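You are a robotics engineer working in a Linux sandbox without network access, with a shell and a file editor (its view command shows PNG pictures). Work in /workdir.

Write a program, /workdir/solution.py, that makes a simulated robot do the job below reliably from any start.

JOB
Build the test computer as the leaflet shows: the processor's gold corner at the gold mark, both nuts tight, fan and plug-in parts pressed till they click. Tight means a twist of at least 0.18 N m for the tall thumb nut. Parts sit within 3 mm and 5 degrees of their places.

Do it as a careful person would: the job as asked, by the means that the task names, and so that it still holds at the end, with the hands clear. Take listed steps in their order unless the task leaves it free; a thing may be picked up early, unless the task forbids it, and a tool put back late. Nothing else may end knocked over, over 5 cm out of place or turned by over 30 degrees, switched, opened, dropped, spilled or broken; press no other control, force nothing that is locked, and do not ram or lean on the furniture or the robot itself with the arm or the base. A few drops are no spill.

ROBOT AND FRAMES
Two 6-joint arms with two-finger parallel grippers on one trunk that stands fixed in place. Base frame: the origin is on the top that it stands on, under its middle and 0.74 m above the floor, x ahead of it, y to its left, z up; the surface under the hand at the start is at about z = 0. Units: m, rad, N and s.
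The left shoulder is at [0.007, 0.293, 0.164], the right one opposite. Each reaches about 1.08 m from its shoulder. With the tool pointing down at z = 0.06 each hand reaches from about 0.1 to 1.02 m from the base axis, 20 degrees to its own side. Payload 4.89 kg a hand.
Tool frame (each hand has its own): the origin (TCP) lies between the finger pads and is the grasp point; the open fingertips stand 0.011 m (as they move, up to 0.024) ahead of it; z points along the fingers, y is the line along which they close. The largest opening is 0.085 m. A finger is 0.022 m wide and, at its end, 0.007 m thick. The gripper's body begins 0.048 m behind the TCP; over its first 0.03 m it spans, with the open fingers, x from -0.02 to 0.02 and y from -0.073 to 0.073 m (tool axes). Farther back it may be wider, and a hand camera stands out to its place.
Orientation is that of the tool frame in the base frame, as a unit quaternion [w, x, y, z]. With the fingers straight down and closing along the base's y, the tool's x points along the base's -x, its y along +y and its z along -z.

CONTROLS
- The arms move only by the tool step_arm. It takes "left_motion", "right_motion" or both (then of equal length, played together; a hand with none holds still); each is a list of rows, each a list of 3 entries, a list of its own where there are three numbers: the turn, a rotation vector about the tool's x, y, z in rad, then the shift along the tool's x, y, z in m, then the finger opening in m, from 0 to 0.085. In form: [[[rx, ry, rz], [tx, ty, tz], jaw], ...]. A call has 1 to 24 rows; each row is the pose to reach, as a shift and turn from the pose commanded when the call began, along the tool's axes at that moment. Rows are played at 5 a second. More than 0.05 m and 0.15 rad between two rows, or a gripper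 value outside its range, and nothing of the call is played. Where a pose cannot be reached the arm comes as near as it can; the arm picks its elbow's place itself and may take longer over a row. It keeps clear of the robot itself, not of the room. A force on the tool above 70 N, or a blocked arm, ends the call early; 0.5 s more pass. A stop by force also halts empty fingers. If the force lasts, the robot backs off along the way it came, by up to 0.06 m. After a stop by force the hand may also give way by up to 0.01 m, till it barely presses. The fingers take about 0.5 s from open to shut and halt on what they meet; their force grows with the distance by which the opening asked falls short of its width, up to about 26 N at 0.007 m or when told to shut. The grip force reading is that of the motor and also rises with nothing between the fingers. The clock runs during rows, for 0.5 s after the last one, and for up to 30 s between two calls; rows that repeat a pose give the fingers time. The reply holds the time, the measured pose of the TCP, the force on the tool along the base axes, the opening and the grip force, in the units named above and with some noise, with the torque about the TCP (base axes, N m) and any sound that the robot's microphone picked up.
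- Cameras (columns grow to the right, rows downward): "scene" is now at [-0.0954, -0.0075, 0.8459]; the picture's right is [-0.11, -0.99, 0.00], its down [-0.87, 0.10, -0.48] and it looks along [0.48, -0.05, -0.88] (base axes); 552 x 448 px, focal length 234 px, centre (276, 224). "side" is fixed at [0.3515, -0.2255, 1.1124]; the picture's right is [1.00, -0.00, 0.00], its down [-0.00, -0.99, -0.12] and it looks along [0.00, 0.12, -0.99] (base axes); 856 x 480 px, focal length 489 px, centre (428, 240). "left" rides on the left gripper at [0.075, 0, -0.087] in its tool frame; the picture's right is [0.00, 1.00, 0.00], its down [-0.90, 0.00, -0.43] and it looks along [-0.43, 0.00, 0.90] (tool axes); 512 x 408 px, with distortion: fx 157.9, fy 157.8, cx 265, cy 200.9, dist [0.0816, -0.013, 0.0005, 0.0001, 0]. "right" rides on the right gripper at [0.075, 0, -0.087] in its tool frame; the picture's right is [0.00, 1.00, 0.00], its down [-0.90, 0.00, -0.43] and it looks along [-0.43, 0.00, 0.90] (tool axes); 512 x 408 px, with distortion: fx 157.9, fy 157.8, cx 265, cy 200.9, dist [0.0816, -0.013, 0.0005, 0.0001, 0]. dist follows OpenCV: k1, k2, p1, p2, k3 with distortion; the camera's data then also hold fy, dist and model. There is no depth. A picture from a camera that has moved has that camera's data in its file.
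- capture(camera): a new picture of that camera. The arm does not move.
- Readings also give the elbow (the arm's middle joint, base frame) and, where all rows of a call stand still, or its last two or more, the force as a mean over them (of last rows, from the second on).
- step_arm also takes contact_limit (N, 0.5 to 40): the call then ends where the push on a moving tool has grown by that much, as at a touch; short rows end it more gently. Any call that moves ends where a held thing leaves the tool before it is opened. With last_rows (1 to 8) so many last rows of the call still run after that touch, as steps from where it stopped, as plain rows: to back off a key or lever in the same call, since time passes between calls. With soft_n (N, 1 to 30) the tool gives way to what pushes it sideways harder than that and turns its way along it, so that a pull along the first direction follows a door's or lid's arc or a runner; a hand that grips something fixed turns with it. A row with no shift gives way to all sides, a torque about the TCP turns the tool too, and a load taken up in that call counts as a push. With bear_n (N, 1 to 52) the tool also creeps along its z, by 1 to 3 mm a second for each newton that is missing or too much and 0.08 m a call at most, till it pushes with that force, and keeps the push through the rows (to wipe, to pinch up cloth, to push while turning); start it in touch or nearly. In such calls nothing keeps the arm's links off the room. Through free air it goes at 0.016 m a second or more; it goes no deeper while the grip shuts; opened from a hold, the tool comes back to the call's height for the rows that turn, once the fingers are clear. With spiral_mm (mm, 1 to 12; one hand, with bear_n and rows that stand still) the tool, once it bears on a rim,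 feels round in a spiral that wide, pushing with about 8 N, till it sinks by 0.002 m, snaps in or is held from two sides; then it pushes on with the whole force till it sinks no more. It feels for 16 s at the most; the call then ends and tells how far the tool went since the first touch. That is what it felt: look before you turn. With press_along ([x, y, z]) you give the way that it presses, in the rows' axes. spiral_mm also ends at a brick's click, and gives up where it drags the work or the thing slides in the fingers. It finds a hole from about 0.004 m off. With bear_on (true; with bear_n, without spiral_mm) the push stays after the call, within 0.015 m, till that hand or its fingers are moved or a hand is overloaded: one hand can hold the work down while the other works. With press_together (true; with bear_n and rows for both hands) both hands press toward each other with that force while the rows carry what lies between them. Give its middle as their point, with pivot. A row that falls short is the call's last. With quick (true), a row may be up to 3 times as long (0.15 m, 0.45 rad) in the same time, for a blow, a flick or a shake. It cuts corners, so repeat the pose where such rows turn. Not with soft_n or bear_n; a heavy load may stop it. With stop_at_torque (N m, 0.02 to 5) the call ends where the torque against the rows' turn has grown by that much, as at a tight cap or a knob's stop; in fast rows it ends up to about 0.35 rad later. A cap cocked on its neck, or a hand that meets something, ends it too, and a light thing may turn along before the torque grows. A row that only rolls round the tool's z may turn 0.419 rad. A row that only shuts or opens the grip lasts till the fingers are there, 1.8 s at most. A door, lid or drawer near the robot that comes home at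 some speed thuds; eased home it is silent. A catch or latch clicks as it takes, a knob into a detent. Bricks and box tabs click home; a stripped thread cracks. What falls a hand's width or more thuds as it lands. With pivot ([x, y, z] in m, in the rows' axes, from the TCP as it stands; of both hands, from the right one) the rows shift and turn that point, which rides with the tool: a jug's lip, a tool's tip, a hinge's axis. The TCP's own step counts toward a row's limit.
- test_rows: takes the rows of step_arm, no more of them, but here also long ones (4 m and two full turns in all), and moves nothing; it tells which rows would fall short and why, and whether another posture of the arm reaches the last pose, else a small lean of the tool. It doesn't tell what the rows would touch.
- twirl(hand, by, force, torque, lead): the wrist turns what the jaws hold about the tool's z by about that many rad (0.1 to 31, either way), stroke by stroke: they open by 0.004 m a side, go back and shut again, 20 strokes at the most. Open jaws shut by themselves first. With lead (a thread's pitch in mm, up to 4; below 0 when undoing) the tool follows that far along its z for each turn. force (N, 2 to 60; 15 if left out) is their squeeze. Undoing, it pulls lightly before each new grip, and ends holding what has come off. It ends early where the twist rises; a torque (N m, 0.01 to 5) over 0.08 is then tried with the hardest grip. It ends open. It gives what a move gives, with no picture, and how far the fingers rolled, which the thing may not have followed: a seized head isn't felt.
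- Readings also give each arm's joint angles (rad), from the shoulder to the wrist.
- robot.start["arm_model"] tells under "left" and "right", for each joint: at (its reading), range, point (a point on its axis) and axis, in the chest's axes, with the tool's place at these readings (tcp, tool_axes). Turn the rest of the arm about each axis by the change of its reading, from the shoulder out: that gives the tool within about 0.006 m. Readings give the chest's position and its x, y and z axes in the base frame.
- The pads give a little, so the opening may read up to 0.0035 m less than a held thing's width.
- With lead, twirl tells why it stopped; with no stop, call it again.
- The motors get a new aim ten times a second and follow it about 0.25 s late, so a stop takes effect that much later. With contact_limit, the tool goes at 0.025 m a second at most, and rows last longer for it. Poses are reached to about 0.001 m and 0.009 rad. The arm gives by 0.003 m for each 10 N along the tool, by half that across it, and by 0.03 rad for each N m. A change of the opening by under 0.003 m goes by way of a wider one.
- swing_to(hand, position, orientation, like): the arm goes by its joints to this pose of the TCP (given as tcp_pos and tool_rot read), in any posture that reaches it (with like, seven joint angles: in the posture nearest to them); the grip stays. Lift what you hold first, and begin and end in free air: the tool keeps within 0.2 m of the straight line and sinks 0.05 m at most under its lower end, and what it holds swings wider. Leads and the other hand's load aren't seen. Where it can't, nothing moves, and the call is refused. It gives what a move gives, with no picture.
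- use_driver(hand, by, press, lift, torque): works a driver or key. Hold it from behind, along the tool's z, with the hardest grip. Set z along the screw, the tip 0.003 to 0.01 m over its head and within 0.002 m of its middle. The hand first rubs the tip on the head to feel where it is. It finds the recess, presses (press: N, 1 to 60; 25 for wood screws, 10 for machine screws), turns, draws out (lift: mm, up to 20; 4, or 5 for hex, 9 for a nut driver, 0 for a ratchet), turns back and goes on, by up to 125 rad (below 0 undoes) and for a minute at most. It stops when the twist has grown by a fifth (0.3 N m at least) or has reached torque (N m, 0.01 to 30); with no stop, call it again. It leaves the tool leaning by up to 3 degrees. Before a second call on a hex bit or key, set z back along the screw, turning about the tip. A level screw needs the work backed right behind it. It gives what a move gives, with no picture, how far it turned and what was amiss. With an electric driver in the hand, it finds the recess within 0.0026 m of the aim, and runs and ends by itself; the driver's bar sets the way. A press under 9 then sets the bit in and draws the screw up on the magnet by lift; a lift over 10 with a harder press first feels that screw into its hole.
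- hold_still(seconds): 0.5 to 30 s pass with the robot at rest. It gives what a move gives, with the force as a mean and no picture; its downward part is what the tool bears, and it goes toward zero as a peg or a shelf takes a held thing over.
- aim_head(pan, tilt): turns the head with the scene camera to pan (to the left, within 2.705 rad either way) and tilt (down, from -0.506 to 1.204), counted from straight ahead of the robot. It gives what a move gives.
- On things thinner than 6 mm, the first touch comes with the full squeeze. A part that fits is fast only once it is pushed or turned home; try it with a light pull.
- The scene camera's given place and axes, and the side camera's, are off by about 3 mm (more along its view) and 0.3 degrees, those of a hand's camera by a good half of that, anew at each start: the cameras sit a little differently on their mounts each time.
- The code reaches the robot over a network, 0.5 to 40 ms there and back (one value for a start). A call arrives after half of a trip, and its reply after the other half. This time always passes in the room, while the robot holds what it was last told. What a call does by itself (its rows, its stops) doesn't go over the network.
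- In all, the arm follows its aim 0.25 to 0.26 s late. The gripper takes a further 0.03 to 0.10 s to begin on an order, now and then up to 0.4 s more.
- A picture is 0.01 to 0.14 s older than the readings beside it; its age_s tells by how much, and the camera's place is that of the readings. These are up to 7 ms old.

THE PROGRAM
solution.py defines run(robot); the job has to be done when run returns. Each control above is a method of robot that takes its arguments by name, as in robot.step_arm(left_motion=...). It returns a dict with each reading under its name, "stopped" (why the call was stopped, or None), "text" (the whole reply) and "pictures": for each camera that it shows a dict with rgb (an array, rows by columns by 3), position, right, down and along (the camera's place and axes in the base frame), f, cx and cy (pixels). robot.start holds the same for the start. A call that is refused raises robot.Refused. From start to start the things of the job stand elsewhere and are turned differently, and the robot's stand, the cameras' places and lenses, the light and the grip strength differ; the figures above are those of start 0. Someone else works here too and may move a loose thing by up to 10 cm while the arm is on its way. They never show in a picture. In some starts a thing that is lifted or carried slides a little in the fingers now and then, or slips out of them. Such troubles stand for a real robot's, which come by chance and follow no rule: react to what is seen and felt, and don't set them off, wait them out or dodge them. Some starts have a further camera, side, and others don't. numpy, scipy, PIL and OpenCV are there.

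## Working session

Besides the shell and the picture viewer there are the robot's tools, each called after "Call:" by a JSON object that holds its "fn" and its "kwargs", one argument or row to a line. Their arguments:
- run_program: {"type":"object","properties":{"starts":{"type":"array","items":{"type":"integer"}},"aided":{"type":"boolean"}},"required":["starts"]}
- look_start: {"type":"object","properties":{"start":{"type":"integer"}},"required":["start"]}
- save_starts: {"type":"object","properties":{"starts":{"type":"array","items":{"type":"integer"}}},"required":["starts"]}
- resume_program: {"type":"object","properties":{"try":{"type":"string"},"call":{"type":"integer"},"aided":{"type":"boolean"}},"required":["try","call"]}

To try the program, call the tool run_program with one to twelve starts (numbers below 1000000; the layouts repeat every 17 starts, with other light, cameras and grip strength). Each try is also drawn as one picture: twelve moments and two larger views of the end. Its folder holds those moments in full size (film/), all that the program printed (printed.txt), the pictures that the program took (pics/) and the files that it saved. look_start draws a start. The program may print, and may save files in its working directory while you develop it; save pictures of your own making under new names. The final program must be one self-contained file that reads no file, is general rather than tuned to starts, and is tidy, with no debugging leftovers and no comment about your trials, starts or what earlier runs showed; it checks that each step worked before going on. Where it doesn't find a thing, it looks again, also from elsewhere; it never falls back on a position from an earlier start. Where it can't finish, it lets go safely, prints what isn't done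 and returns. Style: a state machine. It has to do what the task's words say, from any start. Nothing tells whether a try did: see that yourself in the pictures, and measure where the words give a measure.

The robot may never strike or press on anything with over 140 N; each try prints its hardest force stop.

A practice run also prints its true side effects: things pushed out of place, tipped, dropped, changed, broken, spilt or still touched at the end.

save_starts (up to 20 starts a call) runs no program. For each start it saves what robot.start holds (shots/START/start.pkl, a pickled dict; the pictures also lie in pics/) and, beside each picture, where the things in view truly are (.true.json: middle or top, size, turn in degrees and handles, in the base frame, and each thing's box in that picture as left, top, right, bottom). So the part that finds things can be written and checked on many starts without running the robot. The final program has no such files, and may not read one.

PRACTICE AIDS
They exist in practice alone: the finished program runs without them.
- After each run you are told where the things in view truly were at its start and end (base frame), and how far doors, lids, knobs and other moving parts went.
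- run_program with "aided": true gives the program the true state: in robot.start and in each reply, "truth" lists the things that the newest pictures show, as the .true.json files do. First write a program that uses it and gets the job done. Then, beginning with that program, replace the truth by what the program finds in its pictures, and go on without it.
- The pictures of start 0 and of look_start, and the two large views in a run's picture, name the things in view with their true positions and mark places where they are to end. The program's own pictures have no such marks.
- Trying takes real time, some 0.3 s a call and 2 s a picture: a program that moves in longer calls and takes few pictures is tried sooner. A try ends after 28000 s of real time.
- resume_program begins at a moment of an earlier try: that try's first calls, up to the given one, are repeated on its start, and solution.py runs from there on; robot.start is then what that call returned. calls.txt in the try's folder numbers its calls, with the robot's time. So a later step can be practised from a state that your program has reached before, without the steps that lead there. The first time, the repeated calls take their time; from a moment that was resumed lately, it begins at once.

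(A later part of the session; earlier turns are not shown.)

```bash
cd /workdir && sed -n 420,540p src/k_job.py; cat src/i_cell.py
```

```text
        self.reach_in(hand, way.tool)
        for _ in range(int(height / NUT_PITCH)):
            hand.roll(-2.9 - sense * hand.joints[5])
            hand.set_jaw(0)
            stopped = not hand.pinches(way.grip) or hand.roll(5.8, stop_at_torque=0.12)
            hand.set_jaw(NUT_HEAD + 9)
            if stopped:
                break
            hand.lift(-NUT_PITCH * 5.8 / (2 * np.pi))
        for _ in range(3):
            reply = self.rig.call("twirl", hand=hand.side, by=12, force=15, torque=NUT_TORQUE, lead=NUT_PITCH)
            hand.aim = hand.tool
            if reply["stopped"]:
                break
        part.pose, part.fast = seat, "torque asked for" in str(reply["stopped"])
        hand.let_go(NUT_HEAD + 9)
        return self.check

    def thumb(self):
        """With the tips of the shut fingers on the highest end of the part, draw it upright and press it home."""
        part, design = self.part, self.part.design
        part.thumbings += 1
        seat = self.bench.seat_near(part, part.pose)
        ways = carry(part.pose, design.crown) - carry(seat, design.crown)
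        high = ways[:, 2] > ways[:, 2].max() - 1
        way, end = ways[high].mean(0), design.crown[high].mean(0) - design.top
        above = self.come_above(design.from_above(0, -1), shift(*way) @ seat @ shift(*end))
        hand = above.hand
        hand.settle(raised(above.tool, 5), fingertips(0), (1, 1, 2))
        hand.lift(-14, 2, contact_limit=3)
        upright = shift(*-way) @ hand.tool
        hand.bear(5)
        hand.draw(upright, design.leans)
        hand.bear(20)
        self.press((28, 36))
        hand.bear(5)
        hand.draw(upright, design.leans)
        hand.lift(55)
        hand.set_jaw(WIDE)
        part.pose = seat
        return self.check

    def check(self):
        """See whether the part sits at its place; in doubt, take a closer look."""
        part = self.part
        views = self.look_with_both()
        self.cell.measure_board(views)
        fast = self.listen() or part.design.fastening == LAID
        expected = part.pose
        credibility, part.pose = self.cell.measure_seated(part, views)
        if not (fast and credibility > CREDIBLE and self.bench.sits_right(part)):
            part.pose = expected
            return self.inspect
        return self.tick_off

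    def tick_off(self):
        self.part.fitted, self.part.suspects = True, Boxes()
        self.part.pose = self.bench.seat_near(self.part, self.part.pose)
        return self.next_part

    def review(self):
        """See that the plug-in parts have not been pushed askew since they were fitted."""
        self.reviews += 1
        views = []
        for part in self.bench.parts:
            if part.design.fastening == CLICKED and part.design is not FAN and self.reviews <= 3:
                if not (views and all(view.sees_well(part.middle + part.design.size * Z / 2) for view in views)):
                    views = self.cell.close_views(part)
                    self.cell.measure_board(views)
                if views:
                    credibility, pose = self.cell.measure_seated(part, views)
                    part.pose = pose if credibility > CREDIBLE else part.pose
                    part.fitted = credibility > CREDIBLE and self.bench.sits_right(part)
        return self.finish if all(part.fitted for part in self.bench.parts) else self.next_part

    # Ending, well or badly

    def recover(self):
        """Get back to a known state after a step that has not worked."""
        part = self.part
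        if part is None:
            return self.survey if not self.reviews else self.review
        for hand in self.cell.hands:
            if hand.force[2] > 6:
                hand.lift(25)
            if hand.part:
                hand.set_jaw(0)
                if hand.holding:
                    self.hand = hand
                    if hand.grip.rough or not hand.pinches(hand.grip):
                        return self.set_down
                    return self.show if self.troubles % 2 and self.choose_seat(self.bench.seats(part)) else self.regrip
                self.last_seen, hand.part = hand.load, None
                hand.lift(max(0, 120 - hand.aim[2, 3]))
        return self.find if part.pose is None else self.inspect

    def give_up(self):
        for self.hand in self.cell.hands:
            if self.hand.holding:
                try:
                    self.set_down()
                except Trouble:
                    self.hand.lift(-self.hand.aim[2, 3], contact_limit=3)
                    self.hand.let_go(self.hand.opening + 10)
        return self.finish

    def finish(self):
        for hand in sorted(self.cell.hands, key=lambda hand: hand is self.hand):
            self.cell.park(hand)
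        return None


def run(robot):
    Job(robot).run()


# ----------------------------------------------------------------------------
# Moving and looking
# ----------------------------------------------------------------------------

FLAT = np.array([1, 1, 0.01, 0.01, 0.01, 0.3])
CREDIBLE = 0.7


class Cell:
    """The robot at its bench: it goes about safely and keeps its knowledge of the bench up to date."""

    def __init__(self, robot):
        self.rig, self.bench = Rig(robot), Bench()
        self.hands = self.rig.hands
        self.first_views = []

    def follow(self, hand, rows):
        """Tells whether the hand has come to the end of the rows. Where they lead too near the robot itself, it turns back."""
        origin, stopped = hand.aim, hand.play(rows)
        if stopped == OUT_OF_REACH:
            back = ([origin] + rows[:np.argmin([sum(apart(row, hand.tool)) for row in rows])])[::-1]
            hand.play(straight(hand.aim, back[0]) + back[1:])
            return False
        if stopped or max(apart(hand.tool, rows[-1])) > 12 or hand.aim is not rows[-1] and hand.move(rows[-1]):
            raise Trouble(f"the {hand.side} hand was stopped on its way")
        return True

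    def try_to_go(self, hand, goal, opening=None, tries=1, inventions=1):
        for rows in itertools.islice(routes(hand, goal, self.bench.things(), opening, inventions), tries):
            hand.jaw = hand.jaw if opening is None else opening
            if self.follow(hand, rows):
                return True
        return False

    def go(self, hand, goal, opening=None):
        if not self.try_to_go(hand, goal, opening, 8, 2):
            raise Trouble(f"no free way for the {hand.side} hand")

    def park(self, hand):
        if max(apart(hand.aim, hand.home)) > 5:
            self.go(hand, hand.home)

    def look_from(self, hand, poses):
        self.park(hand.other)
        return [hand.look() for pose in poses if self.try_to_go(hand, pose, WIDE, 2)]

    def free(self, hand, pose):
        joints = hand.arm.solve(pose)
        return joints is not None and clearance(hand, joints, hand.gripper(WIDE), self.bench.things() + hand.other.home_body) > 15

    def nearer_hands(self, point):
        return sorted(self.hands, key=lambda hand: -hand.sign * point[1])

    # The bench as a whole

    def find_mainboard(self):
        """Find the mainboard and the leaflet from high up. Returns the views."""
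        poses = [shift(x, y, 0) @ turn(Z, yaw) for x in range(150, 500, 8) for y in range(-240, 241, 8) for yaw in range(-24, 25, 6)]
        for x, y, z in ((300, 190, 300), (380, 190, 340), (300, 300, 380)):
            for hand in sorted(self.hands, key=lambda hand: -abs(hand.aim[1, 3])):
                above = raised(hand.aim, max(0, z - hand.aim[2, 3]))
                self.follow(hand, straight(hand.aim, above) + straight(above, shift(x, y * hand.sign, z) @ DOWN))
            views = [hand.look() for hand in self.hands]
            for view in views:
                view.hand.white = view.grey()
            merit, board = best_of(MAINBOARD, poses, views)
            if merit > 0.5:
                self.bench.kit = self.bench.board = fit(MAINBOARD, board, views, 5 * FLAT, (5, 3, 2, 1.5))[0]
                self.find_leaflet(views)
                return views
        raise Trouble("the mainboard is not to be seen")

    def find_leaflet(self, views):
        poses = [self.bench.kit @ shift(x, y, 0) @ turn(Z, yaw) @ LEAN
                 for x in range(194, 300, 6) for y in range(-180, 181, 6) for yaw in range(-12, 13, 3)]
        _, pose = best_of(LEAFLET, poses, views)
        self.bench.leaflet = fit(LEAFLET, pose, views, 5 * FLAT, (5, 3, 2), pivot=pose @ inverse(LEAN))[0] @ inverse(LEAN)

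    def overview_poses(self, hand, ahead=(110, -50)):
        """A zigzag over the hand's half of the bench, from the middle outward."""
        poses = []
        for k, y in enumerate(range(50, 500, 100)):
            options = (overhead(carry(self.bench.kit, (ahead[(k + (hand.sign < 0)) % 2] + extra, y * hand.sign, 170)), yaw * hand.sign)
                       for yaw in (-90, 0) for extra in (0, 40, 80, -40, 120))
            poses += itertools.islice((pose for pose in options if self.free(hand, pose)), 1)
        return poses

    def board_poses(self, hand):
        """Views of the mainboard from three sides."""
        return [overhead(carry(self.bench.board, (x, y * hand.sign, 105)), yaw * hand.sign, 15)
                for x, y, yaw in ((0, -45, 80), (-20, 0, 0), (0, 45, -90))]

    def calibrate(self, close_views, other_views):
        """Find at once where the mainboard lies and how the cameras sit on the hands. Returns how well that agrees."""
        own = [fit(MAINBOARD, self.bench.board, [view], (3, 3, 3, 0.3, 0.3, 0.7), (6, 4, 2, 1.5))[0] for view in close_views]
        board = nudged(self.bench.board, np.mean([difference(pose, self.bench.board) for pose in own], 0) * (1, 1, 0, 0, 0, 1))

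        def mount_at(numbers, hand):
            return hand.mount @ twist(numbers[6:12] if hand.sign > 0 else numbers[12:])

        def local_pose(numbers, view, _):
            return inverse(view.tool @ mount_at(numbers, view.hand)) @ board @ twist(numbers[:6])

        sightings = [(view, MAINBOARD) for view in close_views + other_views]
        slack = np.r_[0.8 * FLAT, [2, 2, 2.5, 0.2, 0.2, 0.2] * 2]
        numbers, agreement = max((adjust(sightings, local_pose, slack, (6, 4, 3, 2, 1.5)) for _ in range(2)), key=lambda pair: pair[1])
        self.bench.kit = self.bench.board = board @ twist(numbers[:6])
        for hand in self.hands:
            hand.mount = mount_at(numbers, hand)
        return agreement

    def guesses(self, part, views, places, last=None, wariness=0.05, moved=False, demand=0.0):
        """Where the part may lie, the likeliest first.

        last: its last known pose; wariness: what is taken off where it does not rest as it did then, or as is usual;
        moved: what the first views showed already is not it; demand: decoys that were less credible are passed over.
        """
        design, mast = part.design, Floor(MAST)
        usual = 0 if last is None else np.argmin(design.leanings(last))

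        def cost(poses, blur):
            middles = middles_of(design.shape, poses)
            costs = wariness * (np.argmin(design.leanings(poses), 1) != usual) + (mast.under(*middles.T[:2]) > 0)
            if last is not None:
                costs += np.clip(norm((middles - carry(last, design.middle))[:, :2]) / 600 - 0.17, 0, 0.15)
            if moved and part.origin is not None:
                away = norm(middles - part.origin) > 35
                costs[away] += 0.9 * np.maximum(likeness(design.shape, poses[away], self.first_views, blur, 20), 0)
            return costs

        feet = total(hand.foot for hand in self.hands)
        others = total(other.boxes for other in self.bench.parts if other is not part and other.pose is not None)
        found, taken = [], [middle for middle, credibility in part.decoys if credibility < demand]
        for merit, pose in search(design, views, self.bench.things(part) + feet, places, usual, cost):
            middle = carry(pose, design.middle)
            if merit > 0.3 and others.distances(middle[None]).min(initial=9) > 3 and all(norm(middle - one) > 12 for one in taken):
                found.append(pose)
                taken.append(middle)
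        return found

    def take_stock(self, views):
        """Find all parts: in their holders, or lying about."""
        bench, self.first_views = self.bench, views
        for part in bench.parts:
            part.pose = None if part.holder is None else bench.kit @ part.holder
        for part in sorted(bench.parts, key=lambda part: -part.design.size.prod()):
            if part.pose is None:
                covered = MAINBOARD.boxes[:1].at(bench.board) + total(one.boxes for one in bench.parts
                                                                       if one.pose is not None and one.holder is None)
                places = bench.places()
                places = places[Floor(covered).under(places[:, 0], places[:, 1]) == 0]
                part.pose = next(iter(self.guesses(part, views, places, wariness=0.25)), None)
            part.origin = None if part.pose is None else part.middle
            part.haunt = part.origin if part.holder is None else None

    def look_over_bench(self, ahead):
        return [view for hand in self.hands for view in self.look_from(hand, self.overview_poses(hand, ahead))]

    def look_round(self, point):
        """Views of what lies within a hand's breadth of a point."""
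        hand = self.nearer_hands(point)[0]
        poses = []
        for x, y in ((-55, -55), (55, -55), (55, 55), (-55, 55)):
            options = (overhead((point[0] + share * x, point[1] + share * y, height), yaw * hand.sign)
                       for share in (1, 0.3) for height in (130, 180) for yaw in (0, -90, 90, 180))
            poses += itertools.islice((pose for pose in options if self.free(hand, pose)), 1)
        return self.look_from(hand, poses)

    # One part

    def close_views(self, part, earlier=()):
        for hand in self.nearer_hands(part.middle):
            views = self.look_from(hand, viewpoints(hand, self.bench, part, earlier) or [])
            if views:
                return views
        return []

    def measure(self, part, pose, views):
        """The likeness and the exact pose of a part that lies about at the given pose."""
        design, shape = part.design, part.design.shape
        screens = self.bench.things(part).near(carry(pose, shape.middle), 120)
        spin = 0.01 if design is NUT else 4
        pose, agreement = fit(shape, pose, views, (2, 2, 2, 4, 4, spin), (3, 2, 1.5, 1.2), screens, pose @ shift(*shape.middle))
        level = levelled(design, pose)
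        if apart(level, pose)[1] < 13:
            level, level_agreement = fit(shape, level, views, (2, 2, 2, 0.01, 0.01, 2), (2, 1.5, 1.2), screens)
            if level_agreement > agreement - (0.3 if self.bench.stowed(part, level) else 0.04):
                pose = level
        return likeness(shape, pose[None], views, screens=screens)[0], pose

    def measure_near(self, part, pose, views, others=()):
        """Like measure, for a part that may be some millimetres from the pose, or at one of the other poses."""
        shape, floor = part.design.shape, Floor(self.bench.ground())
        climbed = climb(shape, [pose[None]], views, (2, 2, 3, 5, 5, 4))[0][1]
        found = [self.measure(part, rival, views) for rival in (pose, climbed, *others)]
        merits = [merit - 0.1 * np.clip(floor.sunk(shape, pose[None])[0] - 2.5, 0, 6) for merit, pose in found]
        best = np.argmax(merits) if max(merits) > merits[0] + 0.08 else 0
        return merits[best], found[best][1]

    def measure_leaning(self, part, merit, pose, views):
        """A memory module looks much the same when it leans more or less, but it can't cut through a holder."""
        shape, things, axis = part.design.shape, self.bench.things(part), pose @ shift(*part.design.middle)
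        floor = Floor(things)
        if any(max(np.divide(apart(pose, slot), (9, 20))) < 1 for slot in self.bench.slots_near(part)):
            return merit, pose
        poses = np.array([shift(*way * unit(np.cross(Z, pose[:3, 0]))) @ axis @ turn(X, roll) @ inverse(axis) @ pose
                          for way in spread(-15, 15, 1.5) for roll in range(-70, 71, 7)])
        crowds = [poses @ flip for flip in (SAME, *part.design.flips, *part.design.guises)]
        for crowd in crowds:
            crowd[:, 2, 3] += floor.sunk(shape, crowd)
        rival = climb(shape, crowds, views, (3, 2, 2, 5, 3, 3), lambda some: 0.1 * abs(floor.sunk(shape, some)), things)[0][1]
        return max((merit, pose), self.measure(part, rival, views), key=lambda pair: pair[0] - 0.6 * (floor.sunk(shape, pair[1][None])[0] > 4))

    def measure_seated(self, part, views):
        """The credibility and the pose of a part that should be in its seat. Once it has clicked it can only lean."""
        design, seat = part.design, self.bench.seat_near(part, part.pose)
        if part.fast and design.fastening == CLICKED:
            screens, foot = self.bench.things(part).near(seat[:3, 3], 150), frame(None, seat[:3, 3])
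            leans = [turn(axis, angle) for axis, free in zip((Y, X), design.leans) if free for angle in (-6, 6)]
            slack = (0.5, 0.5, 0.6, *np.where(design.leans[1::-1], 3, 0.7), 0.5)
            found = [fit(design.shape, foot @ lean @ inverse(foot) @ seat, views, slack, (3, 2, 1.5, 1.2), screens, foot)
                     for lean in [SAME] + leans]
            pose = max(found, key=lambda pair: pair[1] + 0.04 * (pair is found[0]))[0]
            merit = likeness(design.shape, pose[None], views, screens=screens)[0]
        else:
            merit, pose = self.measure_near(part, seat, views)
        return self.credibility(part, merit, pose, views), pose

    def credibility(self, part, merit, pose, views):
        """How surely the views show the part at a pose that has the given likeness; CREDIBLE will do."""
        design = part.design
        if self.bench.stowed(part, pose):
            return merit
        if apart(pose, self.bench.seat_near(part, pose))[0] < 7:  # there it stands out less, but little else looks like it
            return merit + (0.42 if design not in (PROCESSOR, *MEMORIES) else 0.28 if part.fast else 0.08)
        screens = self.bench.things(part).near(carry(pose, design.middle), 120)
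        blank = design is DISK and max(legibility(design.shape, pose @ guise, views, screens) for guise in (SAME, *design.guises)) < 0
        unmoved = part.haunt is not None and norm(carry(pose, design.middle) - part.haunt) < 10
        return (min(merit, 0.05 + 1.7 * sharpness(design.shape, pose, views, screens))
                - toppling(design, pose) - 0.4 * blank + 0.18 * unmoved)

    def recognise(self, part, views):
        """Measure a part in close views of the place where it is thought to be. Returns how credible that is."""
        design, others = part.design, []
        if part.fast:
            credibility, pose = self.measure_seated(part, views)
            if credibility > CREDIBLE:
                part.pose = pose
                return credibility
        if not self.bench.stowed(part, part.pose):
            others = self.guesses(part, views, grid_of(part.middle, 20, 20), part.pose, 0.03)
            others = [pose for pose in others if norm(carry(pose, design.middle) - part.middle) < 45][:2] + self.bench.slots_near(part)
        merit, pose = self.measure_near(part, part.pose, views, others)
        if others and design in MEMORIES:
            merit, pose = self.measure_leaning(part, merit, pose, views)
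        for flip in design.flips if others else []:
            if design.leanings(pose @ flip).min() < 50:
                flipped = self.measure(part, pose @ flip, views)
                merit, pose = flipped if flipped[0] > merit + 0.04 else (merit, pose)
        guises, screens = [pose] + [pose @ guise for guise in design.guises], self.bench.things(part)
        if design is PROCESSOR:
            scores = [goldness(guise, views) for guise in guises]
        elif design is BUZZER and abs(pose[2, 2]) < 0.6:
            scores = [pin_marks(guise, views, screens) - 0.1 * (guise is not pose) for guise in guises]
        else:
            scores = [legibility(design.shape, guise, views, screens) - 0.1 * (guise is not pose) for guise in guises]
        best = guises[np.argmax(scores)]
        merit, part.pose = (merit, pose) if best is pose else self.measure(part, best, views)
        return self.credibility(part, merit, part.pose, views)

    def measure_neighbours(self, part, views):
        for other in self.bench.parts:
            if other is not part and other.pose is not None and other.holder is None and not other.fitted:
                if norm(other.middle - part.middle) < 70 + max(other.design.size) / 2:
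                    merit, pose = self.measure(other, climb(other.design.shape, [other.pose[None]], views, (3, 3, 3, 6, 6, 6))[0][1], views)
                    if merit > 0.7:
                        other.pose = pose

    def measure_load(self, hand, views, wary=False):
        """Find how the part sits in the fingers; the first view is the hand's own. Tells whether it is there.

        wary: the part has missed its socket, so it may well sit askew.
        """
        design, tool = hand.part.design, views[0].tool
        pivot = tool @ shift(0, 0, tip_depth(hand.opening) - 4)
        known = tool @ hand.carried
        screens = self.bench.things().near(pivot[:3, 3], 200)

        def refined(start, rocking, handicap=0.0):
            found = fit(design.shape, start, views, (1.5, 0.4, 1.5, rocking, 3, 1), (4, 2, 1.5, 1.2), screens, pivot)
            return found[1] - handicap, found[0]

        def slid(rocking):
            return climb(design.shape, [known[None]], views, (4, 0.2, 4, rocking, 8, 0.5),
                         pivot=carry(inverse(known), pivot[:3, 3]), axes=tool[:3, :3])[0][1]

        rocking = 0.25 if hand.grip.bite > 10 else 0.8
        rivals = [refined(known, rocking), refined(slid(0.5), rocking)]
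        if design.leans.any():  # the pads may not have set it straight
            rivals += [refined(known, 5, 0.05), refined(slid(5), 5, 0.05)]
        if wary and design.leans.sum() == 1:
            hinge, axis = frame(known[:3, :3], pivot[:3, 3]), np.cross(design.leans, Z)
            rivals += [refined(hinge @ turn(axis, roll) @ inverse(hinge) @ known, rocking, 0.035) for roll in (-7, -3.5, 3.5, 7)]
        agreement, pose = max(rivals, key=lambda pair: pair[0])
        spin = untwist(inverse(known) @ pose)[5] * design.rolls
        hand.carried = inverse(tool) @ pose @ turn(Z, -spin)
        return agreement > 0.3

    def measure_pins(self, hand):
        """Turn the buzzer before the other hand's camera, to see where its pins stand. Tells whether they are seen."""
        spins = np.array([turn(Z, angle) for angle in range(0, 180, 2)])
        poses = [hand.aim @ turn(Z, angle) for angle in range(0, 180, 30)]
        if not (self.watch(hand.other, poses, (0, 12), (100, 120, 145)) and self.measure_load(hand, [hand.look(), hand.other.look()])):
            return False
        scores = np.zeros(len(spins))
        for pose in poses:
            hand.move(pose, wait=1)
            view = hand.other.look()
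            seen = fit(BUZZER.shape, hand.load, [view], (2, 2, 2, 2, 2, 0.01), (4, 2, 1.5), pivot=hand.load @ shift(*BUZZER.middle))[0]
            scores += likeness(PINS, seen @ spins, [view])
        hand.carried = hand.carried @ spins[np.argmax(ndimage.gaussian_filter1d(scores, 3, mode="wrap"))]
        return True

    def measure_board(self, views):
        """The mainboard has a little play on the kitting board."""
        screens = total(part.boxes for part in self.bench.parts if part.pose is not None)
        screens += total(hand.part.design.shape.boxes.at(hand.load) for hand in self.hands if hand.part)
        board, agreement = fit(MAINBOARD, self.bench.board, views, FLAT, (2.5, 1.5, 1.2), screens)
        if agreement > 0.5:
            self.bench.move_board(board)

    def watch(self, hand, moves, dips=(25, 35, 45), distances=(135, 165, 200)):
        """Bring a hand to where it sees what the other one holds. Tells whether there is such a place."""
        if hand.jaw > 0:
            hand.set_jaw(0)
        poses = itertools.islice(watchpoints(hand, self.bench, moves, dips, distances), 12)
        return any(self.try_to_go(hand, pose, inventions=0) for pose in poses)
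```

Call:
{"fn": "run_program", "kwargs": {
  "starts": [34,19],
  "aided": true
}}

```text
start 34: the program ran to its end; ended at 2259 s after 1293 calls; force stops 0; side effects: none; picture: runs/026_start34/film.png
truly, at the start (base frame, m): salvaged processor middle [0.265, 0.105, 0.02], turned -90.0 degrees; copper block middle [0.265, 0.175, 0.022], turned -90.0 degrees; finned cooler middle [0.176, -0.074, 0.019], turned -108.0 degrees; backup battery middle [0.356, -0.438, 0.019], turned -13.0 degrees; tall thumb nut middle [0.386, 0.081, 0.027], turned -56.0 degrees; tall thumb nut middle [0.467, 0.146, 0.027], turned 149.0 degrees; cooling fan middle [0.367, 0.185, 0.021], turned -54.0 degrees; memory module middle [0.315, -0.314, 0.025], turned -90.0 degrees; memory module middle [0.315, -0.274, 0.025], turned -90.0 degrees; memory module middle [0.315, -0.354, 0.025], turned -90.0 degrees; memory module middle [0.315, -0.394, 0.025], turned -90.0 degrees; network card middle [0.573, -0.41, 0.006], turned 25.0 degrees; buzzer middle [0.182, 0.061, 0.008], turned 117.0 degrees; disk drive middle [0.45, 0.24, 0.058], turned -90.0 degrees; leaflet middle [0.65, -0.057, 0.133], turned -91.0 degrees; computer kitting board middle [0.375, -0.085, 0.016], turned -90.0 degrees
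truly, at the end (base frame, m): salvaged processor middle [0.364, -0.056, 0.028], turned -90.0 degrees; copper block middle [0.265, 0.175, 0.022], turned -90.0 degrees; finned cooler middle [0.176, -0.074, 0.019], turned -108.0 degrees; backup battery middle [0.356, -0.438, 0.019], turned -13.0 degrees; tall thumb nut middle [0.386, 0.081, 0.027], turned -56.0 degrees; tall thumb nut middle [0.467, 0.146, 0.027], turned 149.0 degrees; cooling fan middle [0.368, 0.185, 0.021], turned -53.0 degrees; memory module middle [0.332, -0.143, 0.039], turned -90.0 degrees; memory module middle [0.332, -0.162, 0.039], turned -90.0 degrees; memory module middle [0.332, -0.183, 0.039], turned -90.0 degrees; memory module middle [0.332, -0.202, 0.039], turned -90.0 degrees; network card middle [0.295, -0.039, 0.049], turned -90.0 degrees; buzzer middle [0.269, -0.118, 0.033], turned 90.0 degrees; disk drive middle [0.357, 0.032, 0.07], turned -91.0 degrees; scrap tray middle [0.245, 0.595, 0.013], turned -92.0 degrees; red thumb nut middle [0.375, 0.672, 0.083], turned -90.0 degrees
processor: it has slipped in the fingers, or out of them
memory module 1: the fingers met something
memory module 1: the fingers met something
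memory module 1: the fingers met something
memory module 1: the fingers did not close on it as they should
memory module 2: the fingers did not close on it as they should
memory module 2: the fingers did not close on it as they should
memory module 2: it has slipped in the fingers, or out of them
memory module 2: the fingers did not close on it as they should
memory module 2: the fingers did not close on it as they should
memory module 2: the fingers did not close on it as they should
memory module 2: the fingers did not close on it as they should
The test computer is built.

start 19: the program ran to its end; ended at 2023 s after 1176 calls; force stops 0; side effects: none; picture: runs/026_start19/film.png
truly, at the start (base frame, m): salvaged processor middle [0.165, 0.105, 0.02], turned -90.0 degrees; copper block middle [0.165, 0.175, 0.022], turned -90.0 degrees; finned cooler middle [0.24, 0.14, 0.037], turned -90.0 degrees; backup battery middle [0.369, -0.217, 0.019], turned 96.0 degrees; tall thumb nut middle [0.343, 0.115, 0.027], turned 103.0 degrees; tall thumb nut middle [0.315, 0.165, 0.027], turned 90.0 degrees; cooling fan middle [0.189, 0.269, 0.022], turned 55.0 degrees; memory module middle [0.215, -0.314, 0.025], turned -90.0 degrees; memory module middle [0.215, -0.274, 0.025], turned -90.0 degrees; memory module middle [0.215, -0.354, 0.025], turned -90.0 degrees; memory module middle [0.215, -0.394, 0.025], turned -90.0 degrees; network card middle [0.387, -0.394, 0.014], turned 95.0 degrees; buzzer middle [0.086, -0.033, 0.009], turned 40.0 degrees; disk drive middle [0.35, 0.24, 0.058], turned -90.0 degrees; leaflet middle [0.577, -0.083, 0.133], turned -90.0 degrees; computer kitting board middle [0.275, -0.085, 0.016], turned -90.0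 degrees
truly, at the end (base frame, m): salvaged processor middle [0.265, -0.057, 0.028], turned -90.0 degrees; copper block middle [0.165, 0.175, 0.022], turned -90.0 degrees; finned cooler middle [0.24, 0.14, 0.037], turned -90.0 degrees; backup battery middle [0.369, -0.217, 0.019], turned 96.0 degrees; tall thumb nut middle [0.343, 0.115, 0.027], turned 103.0 degrees; tall thumb nut middle [0.315, 0.165, 0.027], turned 90.0 degrees; cooling fan middle [0.189, 0.269, 0.022], turned 53.0 degrees; memory module middle [0.222, -0.237, 0.013], turned 0.0 degrees; memory module middle [0.232, -0.163, 0.039], turned -90.0 degrees; memory module middle [0.232, -0.183, 0.04], turned -90.0 degrees; memory module middle [0.165, -0.373, 0.02], turned -90.0 degrees; network card middle [0.387, -0.394, 0.014], turned 95.0 degrees; buzzer middle [0.086, -0.033, 0.009], turned 40.0 degrees; disk drive middle [0.35, 0.24, 0.058], turned -90.0 degrees; red thumb nut middle [0.275, 0.672, 0.083], turned -90.0 degrees; computer kitting board middle [0.275, -0.085, 0.016], turned -90.0 degrees
memory module 1: the fingers did not close on it as they should
GIVEUP memory module 1
memory module 3: the fingers did not close on it as they should
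memory module 3: the fingers met something
memory module 3: the fingers met something
memory module 3: the fingers did not close on it as they should
memory module 3: the fingers did not close on it as they should
memory module 3: the fingers did not close on it as they should
memory module 3: the fingers met something
memory module 3: the fingers met something
memory module 4: it has slipped in the fingers, or out of them
memory module 4: the fingers did not close on it as they should
memory module 4: the fingers did not close on it as they should
memory module 4: the fingers did not close on it as they should
memory module 4: the fingers did not close on it as they should
memory module 4: the fingers did not close on it as they should
memory module 4: it is no longer as it was
memory module 4: it is not to be seen
GIVEUP memory module 4
The test computer is built.
```

```bash
cd /workdir && cat lg.sh && ls runs/026_start19 && grep -n -E "INJECT|GIVEUP|shove|pluck|NOPLACE" runs/026_start34/detail.txt | cut -c1-170 | head -50; echo; grep -n -E "INJECT|GIVEUP|shove|pluck|NOPLACE" runs/026_start19/detail.txt | cut -c1-170 | head -80
```

```text
# lg.sh run from to
python3 - "$@" <<'P'
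import sys,re,os
run,a,b=(sys.argv[1:]+[''])[:3]; W=int(os.environ.get('W',200)); on=False; out=[]; st=''
for l in open(f'/workdir/runs/{run}/detail.txt'):
    l=l.rstrip()
    if re.search(a,l): on=True
    if on and b and re.search(b,l): break
    if not on: continue
    if not l.startswith((' ','!')): st=l.split()[0]
    if l.startswith('    settled'):
        n=int(l.split()[-1]); 
        if st in('insert','hand_over'):
            del out[len(out)-n:len(out)-1]
        continue
    if re.match('    stock|next_part|plan |approach|grasp|carry_over|release|aim|    board|push_home',l): continue
    if st=='screw' and l.startswith('     #') and '[' not in l.split(' o')[-1]: continue
    if st=='release' and l.startswith('     #') and 'heard' not in l: continue
    if l.startswith('    measure') and not os.environ.get('M') and st!='check': continue
    l=re.sub(r'stopped in row \d+ \(\w+ hand\): the force on the tool changed by as much as was asked.*','TOUCH',l)
    l=re.sub(r'stopped in row \d+ \(\w+ hand\):','S:',l); l=re.sub(r"the \w+ tool went since the first touch: \[.*?\]',",'',l); l=re.sub(r' real\d+','',l)
    l=re.sub(r"\['hardest press.*?stops so far: .'\]|'hardest press.*?stops so far: .',? ?",'',l)
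    l=re.sub(r' +',' ',l).replace('[ ','[').replace(' ]',']').replace("'",'').replace('-0. ','0 ').replace('. ',' ').replace('.]',']').replace('bear_n: ','b').replace(', spiral_mm: ',' sp')
    l=re.sub(r' t\d{2,} ',' ',l).replace('it sank and bears again, or is held from both sides','SANK')
    out.append(l[:W])
print('\n'.join(out))
P
calls.txt
detail.txt
film
film.png
log.pkl
pics
printed.txt
solution.py
29:   INJECT processor [119.  80.  37.]
303:   INJECT memory module 1 [ -19. -156.   41.]
318:shove memory module 1 #397 t687 real647
339:pluck memory module 1 #410 t712 real674
365:shove memory module 1 #424 t742 real704
386:pluck memory module 1 #437 t768 real732
412:shove memory module 1 #451 t797 real763
413:pluck memory module 1 #451 t797 real764
440:pluck memory module 1 #467 t830 real794
467:shove memory module 1 #486 t867 real828
537:   INJECT memory module 2 [ -10. -211.   39.]
552:shove memory module 2 #567 t1012 real964
652:pluck memory module 2 #652 t1155 real1120
678:shove memory module 2 #670 t1188 real1154
679:pluck memory module 2 #670 t1188 real1163
704:pluck memory module 2 #686 t1230 real1211
755:shove memory module 2 #759 t1345 real1358
756:pluck memory module 2 #759 t1345 real1366
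784:pluck memory module 2 #778 t1393 real1419
811:shove memory module 2 #800 t1439 real1470
890:   INJECT memory module 3 [ -21. -248.   38.]
971:   INJECT memory module 4 [ -17. -291.   32.]
986:shove memory module 4 #976 t1725 real1772

29:   INJECT processor [120.  80.  36.]
107:   INJECT memory module 1 [  -7. -156.   40.]
122:shove memory module 1 #178 t303 real275
142:pluck memory module 1 #192 t333 real309
163:shove memory module 1 #202 t353 real335
185:pluck memory module 1 #219 t384 real367
205:shove memory module 1 #229 t401 real390
227:pluck memory module 1 #244 t429 real419
247:shove memory module 1 #252 t444 real439
267:pluck memory module 1 #269 t478 real470
287:shove memory module 1 #280 t495 real489
307:pluck memory module 1 #297 t522 real516
328:shove memory module 1 #307 t540 real535
349:pluck memory module 1 #323 t569 real566
376:shove memory module 1 #343 t603 real605
397:pluck memory module 1 #357 t630 real637
418:shove memory module 1 #365 t645 real659
439:pluck memory module 1 #380 t674 real691
460:shove memory module 1 #389 t690 real714
480:pluck memory module 1 #405 t722 real746
501:shove memory module 1 #414 t738 real768
521:   GIVEUP memory module 1
534:   INJECT memory module 2 [ -15. -211.   38.]
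587:   INJECT memory module 3 [ -22. -248.   41.]
603:shove memory module 3 #524 t911 real935
604:pluck memory module 3 #524 t911 real937
689:pluck memory module 3 #581 t1007 real1038
716:shove memory module 3 #599 t1039 real1077
717:pluck memory module 3 #599 t1039 real1080
746:pluck memory module 3 #620 t1076 real1122
773:shove memory module 3 #638 t1112 real1171
774:pluck memory module 3 #638 t1112 real1176
952:   INJECT memory module 4 [ -11. -288.   41.]
968:shove memory module 4 #802 t1390 real1564
969:pluck memory module 4 #802 t1390 real1565
1001:pluck memory module 4 #830 t1431 real1613
1029:shove memory module 4 #848 t1459 real1645
1030:pluck memory module 4 #848 t1459 real1649
1078:pluck memory module 4 #879 t1512 real1708
1104:shove memory module 4 #899 t1546 real1746
1105:pluck memory module 4 #899 t1546 real1753
1126:pluck memory module 4 #908 t1570 real1781
1151:shove memory module 4 #927 t1607 real1820
1152:pluck memory module 4 #927 t1607 real1829
1258:pluck memory module 4 #1058 t1828 real2079
1326:   GIVEUP memory module 4
```

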